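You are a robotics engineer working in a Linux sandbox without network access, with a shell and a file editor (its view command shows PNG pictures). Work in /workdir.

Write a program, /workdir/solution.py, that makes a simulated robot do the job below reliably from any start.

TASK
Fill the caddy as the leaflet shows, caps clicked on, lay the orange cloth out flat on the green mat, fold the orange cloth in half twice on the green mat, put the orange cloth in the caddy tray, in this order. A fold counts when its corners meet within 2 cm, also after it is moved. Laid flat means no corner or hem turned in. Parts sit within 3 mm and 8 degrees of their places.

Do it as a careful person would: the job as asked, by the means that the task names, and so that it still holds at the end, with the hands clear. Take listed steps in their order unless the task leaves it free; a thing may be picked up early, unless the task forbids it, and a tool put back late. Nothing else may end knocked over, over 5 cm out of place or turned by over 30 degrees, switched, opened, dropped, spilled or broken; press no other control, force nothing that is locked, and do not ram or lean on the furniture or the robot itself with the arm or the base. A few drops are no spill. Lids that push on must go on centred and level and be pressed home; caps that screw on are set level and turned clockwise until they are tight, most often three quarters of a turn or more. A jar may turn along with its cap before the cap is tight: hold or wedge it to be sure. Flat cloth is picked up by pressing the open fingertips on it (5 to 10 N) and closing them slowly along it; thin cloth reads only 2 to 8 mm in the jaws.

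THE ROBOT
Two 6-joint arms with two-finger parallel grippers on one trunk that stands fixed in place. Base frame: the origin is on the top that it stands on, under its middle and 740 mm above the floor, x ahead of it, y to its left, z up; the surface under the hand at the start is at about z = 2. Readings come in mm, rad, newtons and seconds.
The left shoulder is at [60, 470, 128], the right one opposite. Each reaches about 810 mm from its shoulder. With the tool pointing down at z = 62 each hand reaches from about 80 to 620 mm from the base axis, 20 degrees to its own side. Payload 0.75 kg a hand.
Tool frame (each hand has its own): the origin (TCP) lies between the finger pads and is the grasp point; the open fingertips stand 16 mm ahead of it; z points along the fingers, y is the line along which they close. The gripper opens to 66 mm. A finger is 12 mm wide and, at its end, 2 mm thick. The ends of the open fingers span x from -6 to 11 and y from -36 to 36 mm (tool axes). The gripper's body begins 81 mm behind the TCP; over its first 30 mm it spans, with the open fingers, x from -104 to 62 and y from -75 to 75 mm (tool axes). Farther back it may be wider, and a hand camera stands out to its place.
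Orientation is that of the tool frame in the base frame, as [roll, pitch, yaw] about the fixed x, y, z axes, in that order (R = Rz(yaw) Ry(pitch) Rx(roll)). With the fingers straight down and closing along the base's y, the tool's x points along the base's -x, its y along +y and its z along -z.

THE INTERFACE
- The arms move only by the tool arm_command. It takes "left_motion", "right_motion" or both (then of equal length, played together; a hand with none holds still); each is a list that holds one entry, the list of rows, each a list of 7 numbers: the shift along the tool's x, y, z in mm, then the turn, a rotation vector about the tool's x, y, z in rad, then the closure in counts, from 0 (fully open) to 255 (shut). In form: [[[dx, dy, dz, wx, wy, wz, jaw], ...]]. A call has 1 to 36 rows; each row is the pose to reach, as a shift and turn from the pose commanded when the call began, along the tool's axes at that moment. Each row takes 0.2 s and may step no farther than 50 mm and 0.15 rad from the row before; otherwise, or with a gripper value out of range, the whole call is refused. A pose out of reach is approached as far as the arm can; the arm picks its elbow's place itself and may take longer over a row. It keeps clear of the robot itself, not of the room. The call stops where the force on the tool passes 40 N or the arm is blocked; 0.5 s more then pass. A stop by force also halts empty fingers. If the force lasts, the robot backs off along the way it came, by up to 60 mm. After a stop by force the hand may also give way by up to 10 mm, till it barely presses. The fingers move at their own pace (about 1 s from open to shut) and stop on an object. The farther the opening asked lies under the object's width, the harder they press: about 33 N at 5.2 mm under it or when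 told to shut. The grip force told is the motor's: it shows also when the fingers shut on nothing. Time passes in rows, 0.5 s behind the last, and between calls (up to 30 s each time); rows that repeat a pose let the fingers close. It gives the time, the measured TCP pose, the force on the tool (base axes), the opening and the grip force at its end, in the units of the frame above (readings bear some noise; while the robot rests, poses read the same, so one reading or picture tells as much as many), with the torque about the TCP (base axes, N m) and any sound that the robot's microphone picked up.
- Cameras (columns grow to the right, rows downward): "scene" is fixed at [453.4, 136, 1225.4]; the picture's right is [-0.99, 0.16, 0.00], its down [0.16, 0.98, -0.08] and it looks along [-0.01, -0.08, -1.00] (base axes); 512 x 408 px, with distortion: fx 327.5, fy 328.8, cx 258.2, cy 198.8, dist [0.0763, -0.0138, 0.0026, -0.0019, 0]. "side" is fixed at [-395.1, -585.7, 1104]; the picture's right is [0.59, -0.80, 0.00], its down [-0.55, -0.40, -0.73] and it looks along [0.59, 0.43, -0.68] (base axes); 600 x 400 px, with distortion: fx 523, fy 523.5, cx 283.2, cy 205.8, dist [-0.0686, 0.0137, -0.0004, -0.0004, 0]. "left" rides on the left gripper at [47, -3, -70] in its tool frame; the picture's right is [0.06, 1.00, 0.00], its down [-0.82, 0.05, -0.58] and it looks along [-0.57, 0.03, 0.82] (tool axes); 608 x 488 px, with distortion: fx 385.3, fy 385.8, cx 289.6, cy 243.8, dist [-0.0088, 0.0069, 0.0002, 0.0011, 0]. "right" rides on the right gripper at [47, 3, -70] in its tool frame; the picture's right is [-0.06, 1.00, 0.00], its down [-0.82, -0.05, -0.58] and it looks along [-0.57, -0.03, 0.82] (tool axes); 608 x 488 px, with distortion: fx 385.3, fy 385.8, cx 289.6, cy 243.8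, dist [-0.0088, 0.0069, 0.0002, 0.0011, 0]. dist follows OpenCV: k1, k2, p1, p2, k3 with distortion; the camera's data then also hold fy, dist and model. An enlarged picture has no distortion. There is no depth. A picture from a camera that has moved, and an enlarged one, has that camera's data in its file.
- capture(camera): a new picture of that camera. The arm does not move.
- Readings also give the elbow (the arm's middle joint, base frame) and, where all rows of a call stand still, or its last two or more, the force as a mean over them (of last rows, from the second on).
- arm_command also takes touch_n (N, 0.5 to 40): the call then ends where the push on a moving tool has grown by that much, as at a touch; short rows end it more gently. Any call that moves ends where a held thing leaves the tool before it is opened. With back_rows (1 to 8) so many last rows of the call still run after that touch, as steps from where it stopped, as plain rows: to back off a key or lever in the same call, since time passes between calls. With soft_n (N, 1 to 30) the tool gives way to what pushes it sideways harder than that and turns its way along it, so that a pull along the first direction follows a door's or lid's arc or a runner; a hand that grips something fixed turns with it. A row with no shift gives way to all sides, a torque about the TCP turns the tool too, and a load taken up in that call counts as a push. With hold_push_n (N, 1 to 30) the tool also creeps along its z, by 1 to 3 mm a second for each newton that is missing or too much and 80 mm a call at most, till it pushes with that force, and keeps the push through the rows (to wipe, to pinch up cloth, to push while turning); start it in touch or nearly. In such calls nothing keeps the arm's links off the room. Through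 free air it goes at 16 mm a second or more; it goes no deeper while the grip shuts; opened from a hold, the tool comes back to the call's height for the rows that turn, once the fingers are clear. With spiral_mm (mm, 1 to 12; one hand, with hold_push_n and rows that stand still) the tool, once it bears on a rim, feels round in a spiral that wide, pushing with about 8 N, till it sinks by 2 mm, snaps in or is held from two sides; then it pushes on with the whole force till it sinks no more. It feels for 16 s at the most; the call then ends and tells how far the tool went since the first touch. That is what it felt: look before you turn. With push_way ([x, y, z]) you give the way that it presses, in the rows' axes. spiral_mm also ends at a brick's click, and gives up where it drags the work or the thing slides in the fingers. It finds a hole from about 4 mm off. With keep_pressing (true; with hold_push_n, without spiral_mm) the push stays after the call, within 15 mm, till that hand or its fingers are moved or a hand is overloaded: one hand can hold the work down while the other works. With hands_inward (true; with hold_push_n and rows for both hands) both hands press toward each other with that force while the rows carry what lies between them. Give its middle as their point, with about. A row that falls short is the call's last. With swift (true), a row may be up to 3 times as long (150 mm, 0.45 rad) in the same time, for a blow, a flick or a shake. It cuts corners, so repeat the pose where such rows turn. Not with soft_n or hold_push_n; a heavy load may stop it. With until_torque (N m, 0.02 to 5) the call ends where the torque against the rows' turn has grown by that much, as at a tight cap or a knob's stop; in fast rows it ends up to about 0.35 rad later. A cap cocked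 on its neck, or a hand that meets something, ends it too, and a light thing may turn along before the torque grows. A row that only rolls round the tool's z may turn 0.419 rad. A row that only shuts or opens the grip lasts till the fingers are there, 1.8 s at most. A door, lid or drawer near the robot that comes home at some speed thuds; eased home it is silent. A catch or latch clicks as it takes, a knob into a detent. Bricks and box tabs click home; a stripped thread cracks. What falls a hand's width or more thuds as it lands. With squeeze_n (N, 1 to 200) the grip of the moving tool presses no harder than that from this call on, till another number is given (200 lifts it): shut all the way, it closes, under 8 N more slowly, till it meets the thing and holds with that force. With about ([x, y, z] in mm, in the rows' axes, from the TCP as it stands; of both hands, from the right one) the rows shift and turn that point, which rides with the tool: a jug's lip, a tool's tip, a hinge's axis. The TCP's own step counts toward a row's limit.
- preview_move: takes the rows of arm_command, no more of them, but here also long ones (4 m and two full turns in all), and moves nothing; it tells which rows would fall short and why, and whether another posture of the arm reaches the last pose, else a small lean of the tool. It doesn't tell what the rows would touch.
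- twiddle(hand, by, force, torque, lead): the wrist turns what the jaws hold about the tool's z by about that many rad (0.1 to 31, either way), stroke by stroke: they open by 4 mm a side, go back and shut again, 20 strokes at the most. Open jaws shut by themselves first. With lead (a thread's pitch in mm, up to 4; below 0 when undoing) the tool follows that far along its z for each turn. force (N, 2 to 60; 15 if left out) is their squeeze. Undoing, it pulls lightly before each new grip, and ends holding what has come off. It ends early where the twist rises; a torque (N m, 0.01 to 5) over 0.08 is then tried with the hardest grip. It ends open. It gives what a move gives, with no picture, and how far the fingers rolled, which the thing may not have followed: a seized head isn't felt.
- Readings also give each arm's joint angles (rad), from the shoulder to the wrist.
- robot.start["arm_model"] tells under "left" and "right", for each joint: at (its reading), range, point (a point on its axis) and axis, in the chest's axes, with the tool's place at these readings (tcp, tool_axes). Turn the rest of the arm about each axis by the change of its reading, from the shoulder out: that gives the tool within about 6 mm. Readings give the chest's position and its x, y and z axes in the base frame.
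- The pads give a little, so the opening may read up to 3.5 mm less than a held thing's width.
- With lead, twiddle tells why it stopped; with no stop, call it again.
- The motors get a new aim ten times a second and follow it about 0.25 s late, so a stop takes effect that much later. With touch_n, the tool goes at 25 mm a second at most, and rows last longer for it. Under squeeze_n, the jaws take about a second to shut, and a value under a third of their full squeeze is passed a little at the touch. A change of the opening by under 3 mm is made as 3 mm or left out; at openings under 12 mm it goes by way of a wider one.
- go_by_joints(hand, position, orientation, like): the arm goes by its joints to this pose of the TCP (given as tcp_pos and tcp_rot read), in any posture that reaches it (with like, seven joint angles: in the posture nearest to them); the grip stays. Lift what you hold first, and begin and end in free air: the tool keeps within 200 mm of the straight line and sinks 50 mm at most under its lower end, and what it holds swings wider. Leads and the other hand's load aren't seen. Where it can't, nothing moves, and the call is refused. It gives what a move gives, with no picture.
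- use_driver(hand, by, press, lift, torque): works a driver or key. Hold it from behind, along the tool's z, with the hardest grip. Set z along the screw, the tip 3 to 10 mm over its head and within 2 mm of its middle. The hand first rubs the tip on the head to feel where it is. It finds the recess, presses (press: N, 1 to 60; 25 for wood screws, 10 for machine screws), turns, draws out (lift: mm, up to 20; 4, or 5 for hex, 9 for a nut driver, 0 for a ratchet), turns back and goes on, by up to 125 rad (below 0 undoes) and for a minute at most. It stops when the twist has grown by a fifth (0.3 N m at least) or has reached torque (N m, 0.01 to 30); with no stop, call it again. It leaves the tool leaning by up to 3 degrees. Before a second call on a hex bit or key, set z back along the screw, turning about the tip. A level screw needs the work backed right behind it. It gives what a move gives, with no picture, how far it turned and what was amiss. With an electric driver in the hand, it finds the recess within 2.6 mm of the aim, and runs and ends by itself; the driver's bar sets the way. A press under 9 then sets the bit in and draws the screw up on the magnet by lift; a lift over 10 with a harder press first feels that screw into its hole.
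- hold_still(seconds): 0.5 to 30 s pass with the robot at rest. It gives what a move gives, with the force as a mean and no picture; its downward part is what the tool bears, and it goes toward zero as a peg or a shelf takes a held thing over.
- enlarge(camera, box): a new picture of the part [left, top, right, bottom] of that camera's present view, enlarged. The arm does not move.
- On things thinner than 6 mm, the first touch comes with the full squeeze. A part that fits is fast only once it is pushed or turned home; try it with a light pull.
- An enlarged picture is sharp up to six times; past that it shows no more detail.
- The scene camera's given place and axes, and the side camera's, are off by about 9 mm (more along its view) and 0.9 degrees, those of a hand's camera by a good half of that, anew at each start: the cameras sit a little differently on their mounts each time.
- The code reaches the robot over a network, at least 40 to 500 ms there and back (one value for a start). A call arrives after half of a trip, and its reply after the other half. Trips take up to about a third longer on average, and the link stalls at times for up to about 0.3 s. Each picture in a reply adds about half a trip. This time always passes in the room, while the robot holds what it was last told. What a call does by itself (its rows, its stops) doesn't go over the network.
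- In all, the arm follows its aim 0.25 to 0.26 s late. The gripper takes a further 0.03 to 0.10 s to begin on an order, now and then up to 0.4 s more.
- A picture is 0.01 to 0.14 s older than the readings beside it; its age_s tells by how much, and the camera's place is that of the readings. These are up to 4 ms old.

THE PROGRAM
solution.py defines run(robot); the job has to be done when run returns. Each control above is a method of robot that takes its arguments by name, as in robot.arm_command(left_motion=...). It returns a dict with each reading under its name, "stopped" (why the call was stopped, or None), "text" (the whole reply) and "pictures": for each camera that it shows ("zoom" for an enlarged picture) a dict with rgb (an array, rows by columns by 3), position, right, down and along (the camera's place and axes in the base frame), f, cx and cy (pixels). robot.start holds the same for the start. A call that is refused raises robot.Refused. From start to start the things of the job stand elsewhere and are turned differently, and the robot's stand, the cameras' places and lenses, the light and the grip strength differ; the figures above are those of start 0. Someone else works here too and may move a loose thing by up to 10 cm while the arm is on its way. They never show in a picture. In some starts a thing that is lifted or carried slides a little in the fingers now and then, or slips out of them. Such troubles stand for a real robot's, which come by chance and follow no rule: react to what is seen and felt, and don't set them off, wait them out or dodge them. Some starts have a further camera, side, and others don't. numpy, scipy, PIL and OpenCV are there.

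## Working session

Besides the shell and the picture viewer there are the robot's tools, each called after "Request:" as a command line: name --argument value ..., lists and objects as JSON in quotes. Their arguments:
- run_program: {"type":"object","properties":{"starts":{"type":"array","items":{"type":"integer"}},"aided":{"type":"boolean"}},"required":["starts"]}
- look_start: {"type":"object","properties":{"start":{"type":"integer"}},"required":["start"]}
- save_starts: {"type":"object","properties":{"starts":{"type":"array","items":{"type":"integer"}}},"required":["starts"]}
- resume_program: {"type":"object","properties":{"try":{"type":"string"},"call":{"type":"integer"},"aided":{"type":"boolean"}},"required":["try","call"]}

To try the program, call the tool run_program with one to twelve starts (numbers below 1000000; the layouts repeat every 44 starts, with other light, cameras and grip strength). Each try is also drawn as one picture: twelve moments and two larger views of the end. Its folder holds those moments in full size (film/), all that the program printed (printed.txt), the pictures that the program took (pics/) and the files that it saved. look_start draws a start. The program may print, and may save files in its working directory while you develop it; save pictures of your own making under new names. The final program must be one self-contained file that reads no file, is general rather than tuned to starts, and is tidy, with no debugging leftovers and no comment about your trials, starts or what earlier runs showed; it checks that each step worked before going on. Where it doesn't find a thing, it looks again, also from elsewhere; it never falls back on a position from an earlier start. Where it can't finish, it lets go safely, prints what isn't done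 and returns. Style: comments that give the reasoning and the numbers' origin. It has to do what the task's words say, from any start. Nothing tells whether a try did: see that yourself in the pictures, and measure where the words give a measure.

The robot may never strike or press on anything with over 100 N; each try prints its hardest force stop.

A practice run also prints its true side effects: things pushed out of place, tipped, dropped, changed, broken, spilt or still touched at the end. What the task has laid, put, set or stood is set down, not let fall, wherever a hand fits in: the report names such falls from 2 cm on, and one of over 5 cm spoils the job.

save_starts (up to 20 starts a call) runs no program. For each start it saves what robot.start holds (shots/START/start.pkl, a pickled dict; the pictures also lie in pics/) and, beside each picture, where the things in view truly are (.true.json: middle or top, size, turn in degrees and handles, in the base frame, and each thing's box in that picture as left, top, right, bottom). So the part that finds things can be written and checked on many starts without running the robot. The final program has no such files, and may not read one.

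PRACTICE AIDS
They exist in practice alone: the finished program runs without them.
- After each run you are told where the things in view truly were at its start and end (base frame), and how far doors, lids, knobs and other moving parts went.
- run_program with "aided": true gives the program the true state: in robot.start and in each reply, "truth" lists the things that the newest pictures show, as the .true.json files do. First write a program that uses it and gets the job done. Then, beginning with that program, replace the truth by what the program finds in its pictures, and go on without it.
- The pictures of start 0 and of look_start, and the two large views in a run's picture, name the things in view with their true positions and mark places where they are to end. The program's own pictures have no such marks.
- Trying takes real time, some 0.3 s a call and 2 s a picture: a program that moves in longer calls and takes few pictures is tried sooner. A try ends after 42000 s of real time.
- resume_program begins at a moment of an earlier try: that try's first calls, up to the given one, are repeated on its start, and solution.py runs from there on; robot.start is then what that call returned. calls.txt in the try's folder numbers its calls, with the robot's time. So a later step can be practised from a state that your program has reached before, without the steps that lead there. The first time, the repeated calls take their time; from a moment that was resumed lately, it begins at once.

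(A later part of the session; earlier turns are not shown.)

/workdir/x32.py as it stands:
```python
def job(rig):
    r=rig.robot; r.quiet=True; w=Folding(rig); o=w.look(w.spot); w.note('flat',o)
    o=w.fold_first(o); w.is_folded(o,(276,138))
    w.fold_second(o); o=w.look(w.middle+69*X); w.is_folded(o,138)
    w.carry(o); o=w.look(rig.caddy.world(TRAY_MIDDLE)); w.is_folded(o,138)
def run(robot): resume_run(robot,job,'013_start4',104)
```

```bash
cd /workdir; wc -l src/*.py | tail -30; cat mk.sh
```

```text
   300 src/a_core.py
   334 src/b_sight.py
   271 src/c_rig.py
   315 src/d_parts.py
    76 src/dev.py
    20 src/devc.py
    20 src/devk.py
   444 src/e_caddy.py
   504 src/f_cloth.py
   226 src/g_fold.py
  2510 total
#!/bin/bash
# usage: mk.sh xN.py  -> solution.py (dev build)
cat src/[a-z]_*.py src/dev.py src/devc.py src/devk.py "$@" > solution.py && python3 -c "import ast;ast.parse(open('solution.py').read())"
```

```bash
cd /workdir; cat src/g_fold.py; cat src/x32.py
```

```text
# ---------------------------------------------------------------------------
# Folding the cloth and putting it away.
#
# A cloth that hangs from the line of its fold has its halves level by their own weight, so the
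# first fold is made by lifting it there and laying it down from its hems.  A pinch from above takes
# only the top layer of two; so for the second fold one hand raises the near end by the fold that
# it still holds, the other gets a finger under both corners, and they turn that end over like a page.
# ---------------------------------------------------------------------------

FLAT_LEAN = 1.05  # with the jaws wide open, the gripper's body then just clears the table


def upper_side(axes):
    """The way from the lower finger to the upper one."""
    return axes[:, 1] * np.sign(axes[2, 1])


def lower_finger_at(point, axes, width):
    return tip_pose(point + (width / 2 + 1) * upper_side(axes), axes)


def lower_finger_of(arm):
    return tip_of(arm) - (arm.width / 2 + 1) * upper_side(arm.pose[1])


class Folding(Flattening):
    def __init__(self, rig):
        super().__init__(rig)
        # Folded once, the cloth lies along the mat's x, where each arm reaches both its ends.
        self.along, self.left_way = self.mat.axes[:, 0], self.mat.axes[:, 1]
        self.middle = self.mat.world([-29, min(-90 - self.mat.place[1], 10), CLOTH_TOP])

    def trim(self, arms, within=2.5):
        """Shifts the commands by what the tools lack of their targets; unlike settle() it learns nothing from that."""
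        for _ in range(3):
            rows = {arm: [(arm.forward(arm.goal), arm.aim)] for arm in arms if length(arm.pose[0] - arm.target[0]) > within}
            if not rows:
                return
            for arm in rows:
                arm.aim = (arm.aim[0] + 0.8 * (arm.pose[0] - arm.target[0]), arm.aim[1])
            self.rig.send(rows)

    def shift_and_grip(self, orders):
        """Each hand works its fingers evenly while it goes to a pose; orders are (pose, jaw)."""
        rows = {}
        for arm, (pose, arm.jaw) in orders.items():
            plan = self.rig.rows_for(arm, [between(arm.target or arm.pose, pose, share) for share in np.linspace(0.2, 1, 6)])
            rows[arm], arm.target = [(arm.forward(q), arm.command_for(q)) for q in plan], pose
        self.rig.send(rows, gradually=True)

    def trailing(self, arm, tip, axes, tilt):
        """The pose with the fingers tilted toward the cloth that trails to the right, as far as they can be."""
        for angle in np.arange(tilt, -0.01, -0.05):
            pose = tip_pose(tip, turn(-self.along * angle) @ axes)
            if arm.reaches(pose, 0.7):
                return pose
        return self.eased(arm, tip, turn(-self.along * tilt * (arm is self.rig.left)) @ axes)

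    def fold_first(self, outline):
        """Returns the outline of the cloth folded once.  The left hand still holds the fold's near end."""
        rig, right = self.rig, self.rig.right
        far_left, far_right, near_right, near_left = outline.corners(X)
        near, far = (near_left + near_right) / 2, (far_left + far_right) / 2
        line = unit(far - near)
        spots = {}
        for arm, end, inward in zip(rig.arms, (near, far), (line, -line)):
            tip = outline.edge(end, inward) + 11 * inward
            spots[arm] = tip, needed(self.hand_at(arm, tip, bearing(-line), True))[1]
        self.hover({arm: self.facing(arm, *spot) for arm, spot in spots.items()})
        for arm, inward in zip(rig.arms, (line, -line)):
            # The close look tells how far the hem is; where its middle is, the corners told better.
            tip, axes = spots[arm]
            spots[arm] = Outline([rig.picture(arm)], tip, 120).edge(tip - 11 * inward, inward, 14) + 11 * inward, axes
        missed = rig.arms
        for width in (33, 39, 45):
            missed = self.pinch({arm: spots[arm] for arm in missed}, width)
            if not missed:
                break
            self.lift(missed, 35)
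        else:
            raise Setback("the pinch missed the cloth")
        self.lift(rig.arms, 45)
        middle, span = (spots[right][0] + spots[rig.left][0]) / 2, length(spots[right][0] - spots[rig.left][0])
        end, angle = self.middle + 55 * self.left_way, wrap(bearing(self.along) - bearing(line))

        def go(steps, **options):
            rig.move({arm: [self.trailing(arm, at_height(place, z) + side * span / 2 * turn(Z * angle * share) @ line,
                                          tool_axes(bearing(-line) + angle * share), tilt) for place, z, share, tilt in steps]
                      for arm, side in zip(rig.arms, (-1, 1))}, speed=105, free=False, **options)

        # The hems touch down with the hands at 125 mm.  They are brought in at a glancing angle and
        # then drawn along, so that no corner stays turned under.
        reach = (end[1] + 262)
        steps = [(end - back * self.left_way, z, 1, tilt) for back, z, tilt in
                 ((reach, 158, 0.4), (reach - 18, 133, 0.45), (reach - 62, 110, 0.5), (reach - 165, 30, 0.6), (0, 15, 0.6))]
        go([(middle + 0.15 * (steps[0][0] - middle), 160, 0, 0), ((middle + steps[0][0]) / 2, 165, 0.5, 0.2), steps[0]], rest=3)
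        self.note("hang")
        go(steps[1:])
        self.note("laid")
        place, axes = right.pose
        right.target = None
        self.shift_and_grip({right: ((place + 12 * self.left_way, axes), jaw_for(30))})
        self.lift([right], 110)
        views = (rig.view_of(right, self.middle, 0, lean, 0, 420, 0.15) for lean in np.arange(0, 0.9, 0.1))
        rig.swing({right: next(pose for pose in views if right.reaches(pose, 0.6))}, jaws={right: 0})
        return Outline([rig.look(right)], self.middle)

    def fold_second(self, outline):
        rig, left, right = self.rig, self.rig.left, self.rig.right
        far_fold, far_corner, near_corner, _ = outline.corners(X)
        along = unit(far_corner - near_corner)
        inward = np.cross(Z, along)
        # The raised end comes toward the corners by so much that its hem stays all but taut.
        fold_start, fold_axes = at_height(tip_of(left) - 16 * inward + 4 * along, 66), left.pose[1]
        left.target = None
        rig.move({left: [tip_pose(fold_start, fold_axes)]}, speed=60, free=False)
        self.trim([left], 5)
        self.shot("lifted")
        flat = tool_axes(bearing(along), FLAT_LEAN, -np.pi / 2)

        def finger(depth, aside, z):
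            return lower_finger_at(at_height(near_corner + depth * along + aside * inward, z), flat, FULL_WIDTH)

        rig.swing({right: finger(-40, 62, 60)}, jaws={right: 0})
        rig.move({right: [finger(-25, 62, 9)]}, speed=90)
        self.trim([right])
        self.shot("before", right)
        rig.move({right: [finger(22, 62, 8), finger(24, 16, 8)]}, speed=50, free=False)
        self.shot("slid", right)
        corner_start = at_height(near_corner + 27 * along + 16 * inward, 22)
        self.shift_and_grip({right: (tip_pose(corner_start, flat), SHUT)})
        self.shot("clamped", right)
        if right.width < HELD:
            raise Setback("the fingers missed the corners")
        fold_end = at_height(far_fold - 12 * along - 14 * inward, 20)
        corner_end = at_height(far_corner - 18 * along + 18 * inward, 14)
        paths = {left: [], right: []}
        for share in np.linspace(0, 1, 11)[2:]:
            over, rise = (1 - np.cos(np.pi * share)) / 2, np.sin(np.pi * share)
            paths[left].append(self.eased(left, fold_start + over * (fold_end - fold_start) + rise * (65 * Z + 12 * inward),
                                          fold_axes @ turn(-Z * np.pi * share)))
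            # The right hand leans aside on the way, to keep clear of the left one.
            axes = turn(along * (0.3 * share + 0.2 * rise)) @ turn(inward * FLAT_LEAN * min(1, 1.3 * share)) @ flat
            paths[right].append(self.eased(right, corner_start + over * (corner_end - corner_start) + rise * 85 * Z, axes))
        rig.move(paths, speed=90, turning=0.8, free=False)
        self.trim(rig.arms, 3)
        self.shot("over", right, left)
        if min(left.width, right.width) < HELD:
            raise Setback("the cloth slipped out")
        # The left hand's lower finger stays between the layers while it opens.  The right hand's
        # near finger stays too, and then strokes the corners down, which stand up in front of it.
        fold_axes, stroking = left.target[1], turn(-inward * 0.2) @ right.target[1]
        self.shift_and_grip({left: (lower_finger_at(fold_end, fold_axes, 22), jaw_for(22)),
                             right: (lower_finger_at(corner_end, stroking, 36), jaw_for(36))})
        self.shot("open", right)
        rig.move({left: [lower_finger_at(fold_end + step, fold_axes, 22) for step in (24 * inward + 8 * Z, 40 * inward + 70 * Z)],
                  right: [lower_finger_at(corner_end + 22 * along - 18 * inward + z * Z, stroking, 36) for z in (-2, 90)]},
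                 speed=60, free=False)
        self.shot("off", right)
        for arm in rig.arms:
            rig.fix_aim(arm)

    def is_folded(self, outline, size):
        """Whether the outline is a full rectangle of this size; a layer that is off would make it larger."""
        measured = outline.box(X)[1]
        self.note("box %s fill %.3f hidden %d" % (measured.round(), outline.area / measured.prod(), outline.hidden), outline)
        return np.all(np.abs(measured - size) < self.fold_slack) and outline.area > 0.8 * measured.prod()

    def carry(self, outline):
        """The left hand gets a finger under the folded edges next to the caddy, and draws the cloth over the rim."""
        rig, arm, caddy = self.rig, self.rig.left, self.rig.caddy
        axes, size = outline.box(X)
        way, width = axes[:, 1], 46
        far_left, _, _, near_left = outline.corners(X)
        edge = outline.edge((far_left + near_left) / 2, -way)
        hand = tool_axes(bearing(-way), 0.8, -np.pi / 2)
        self.hover({arm: lower_finger_at(at_height(edge + 16 * way, 90), hand, width)})
        rig.move({arm: [lower_finger_at(at_height(edge + 16 * way, z), hand, width) for z in (25, 7)]}, speed=80,
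                 jaws={arm: jaw_for(width)}, free=False)
        rig.stay({arm: arm.jaw}, rows=3, **self.pressing([arm], 2))
        self.shot("down", arm)
        for lag in (3, 0):
            missing = (lower_finger_of(arm) - edge) @ way + 14
            if missing > 2:
                self.slide({arm: (-(missing + lag) * way, arm.jaw)}, 2)
        self.shot("slid", arm)
        self.shift_and_grip({arm: (tip_pose(at_height(lower_finger_of(arm) - 3 * way, 9), hand), SHUT)})
        self.shot("scoop", arm)
        if arm.width < HELD:
            raise Setback("the fingers missed the cloth")
        self.lift([arm], 15)
        way = caddy.axes[:, 1]
        tray = at_height(caddy.world(TRAY_MIDDLE), 0)
        end = tray + (size[1] / 2 - 12) * way

        def held(place, z, lean):
            return tip_pose(at_height(place, z), tool_axes(bearing(-way), lean, -np.pi / 2))

        rig.move({arm: [held(tray - 160 * way + 10 * X, 45, 0.5), held(tray - 110 * way, 60, 0.45), held(tray - 66 * way, 60, 0.45),
                        held(end - 45 * way, 42, 0.4), held(end, 18, 0.4)]}, speed=90, free=False)
        self.trim([arm], 4)
        self.shot("in", arm)
        self.shift_and_grip({arm: (lower_finger_at(at_height(end, 14), arm.target[1], 24), jaw_for(24))})
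        rig.move({arm: [raised((arm.target[0] + 18 * way, arm.target[1]), 22), held(end + 15 * way, 150, 0.2)]}, speed=70, free=False)
        self.shot("off", arm)
        rig.fix_aim(arm)

    def fold(self, around):
        """Returns the outline of the cloth, folded twice.  A fold that came out badly is laid flat again."""
        for _ in range(self.fold_tries):
            outline = self.flatten(around)
            self.note("flat", outline)
            around = self.middle
            try:
                outline = self.fold_first(outline)
                if self.is_folded(outline, (CLOTH_SIDE, CLOTH_SIDE / 2)):
                    self.fold_second(outline)
                    outline = self.find(around + 69 * X)
                    if self.is_folded(outline, CLOTH_SIDE / 2):
                        return outline
            except Setback as setback:
                self.note("setback %s" % setback)
            self.let_go()
        raise Trouble("the cloth could not be folded neatly")cat: src/x32.py: No such file or directory
```

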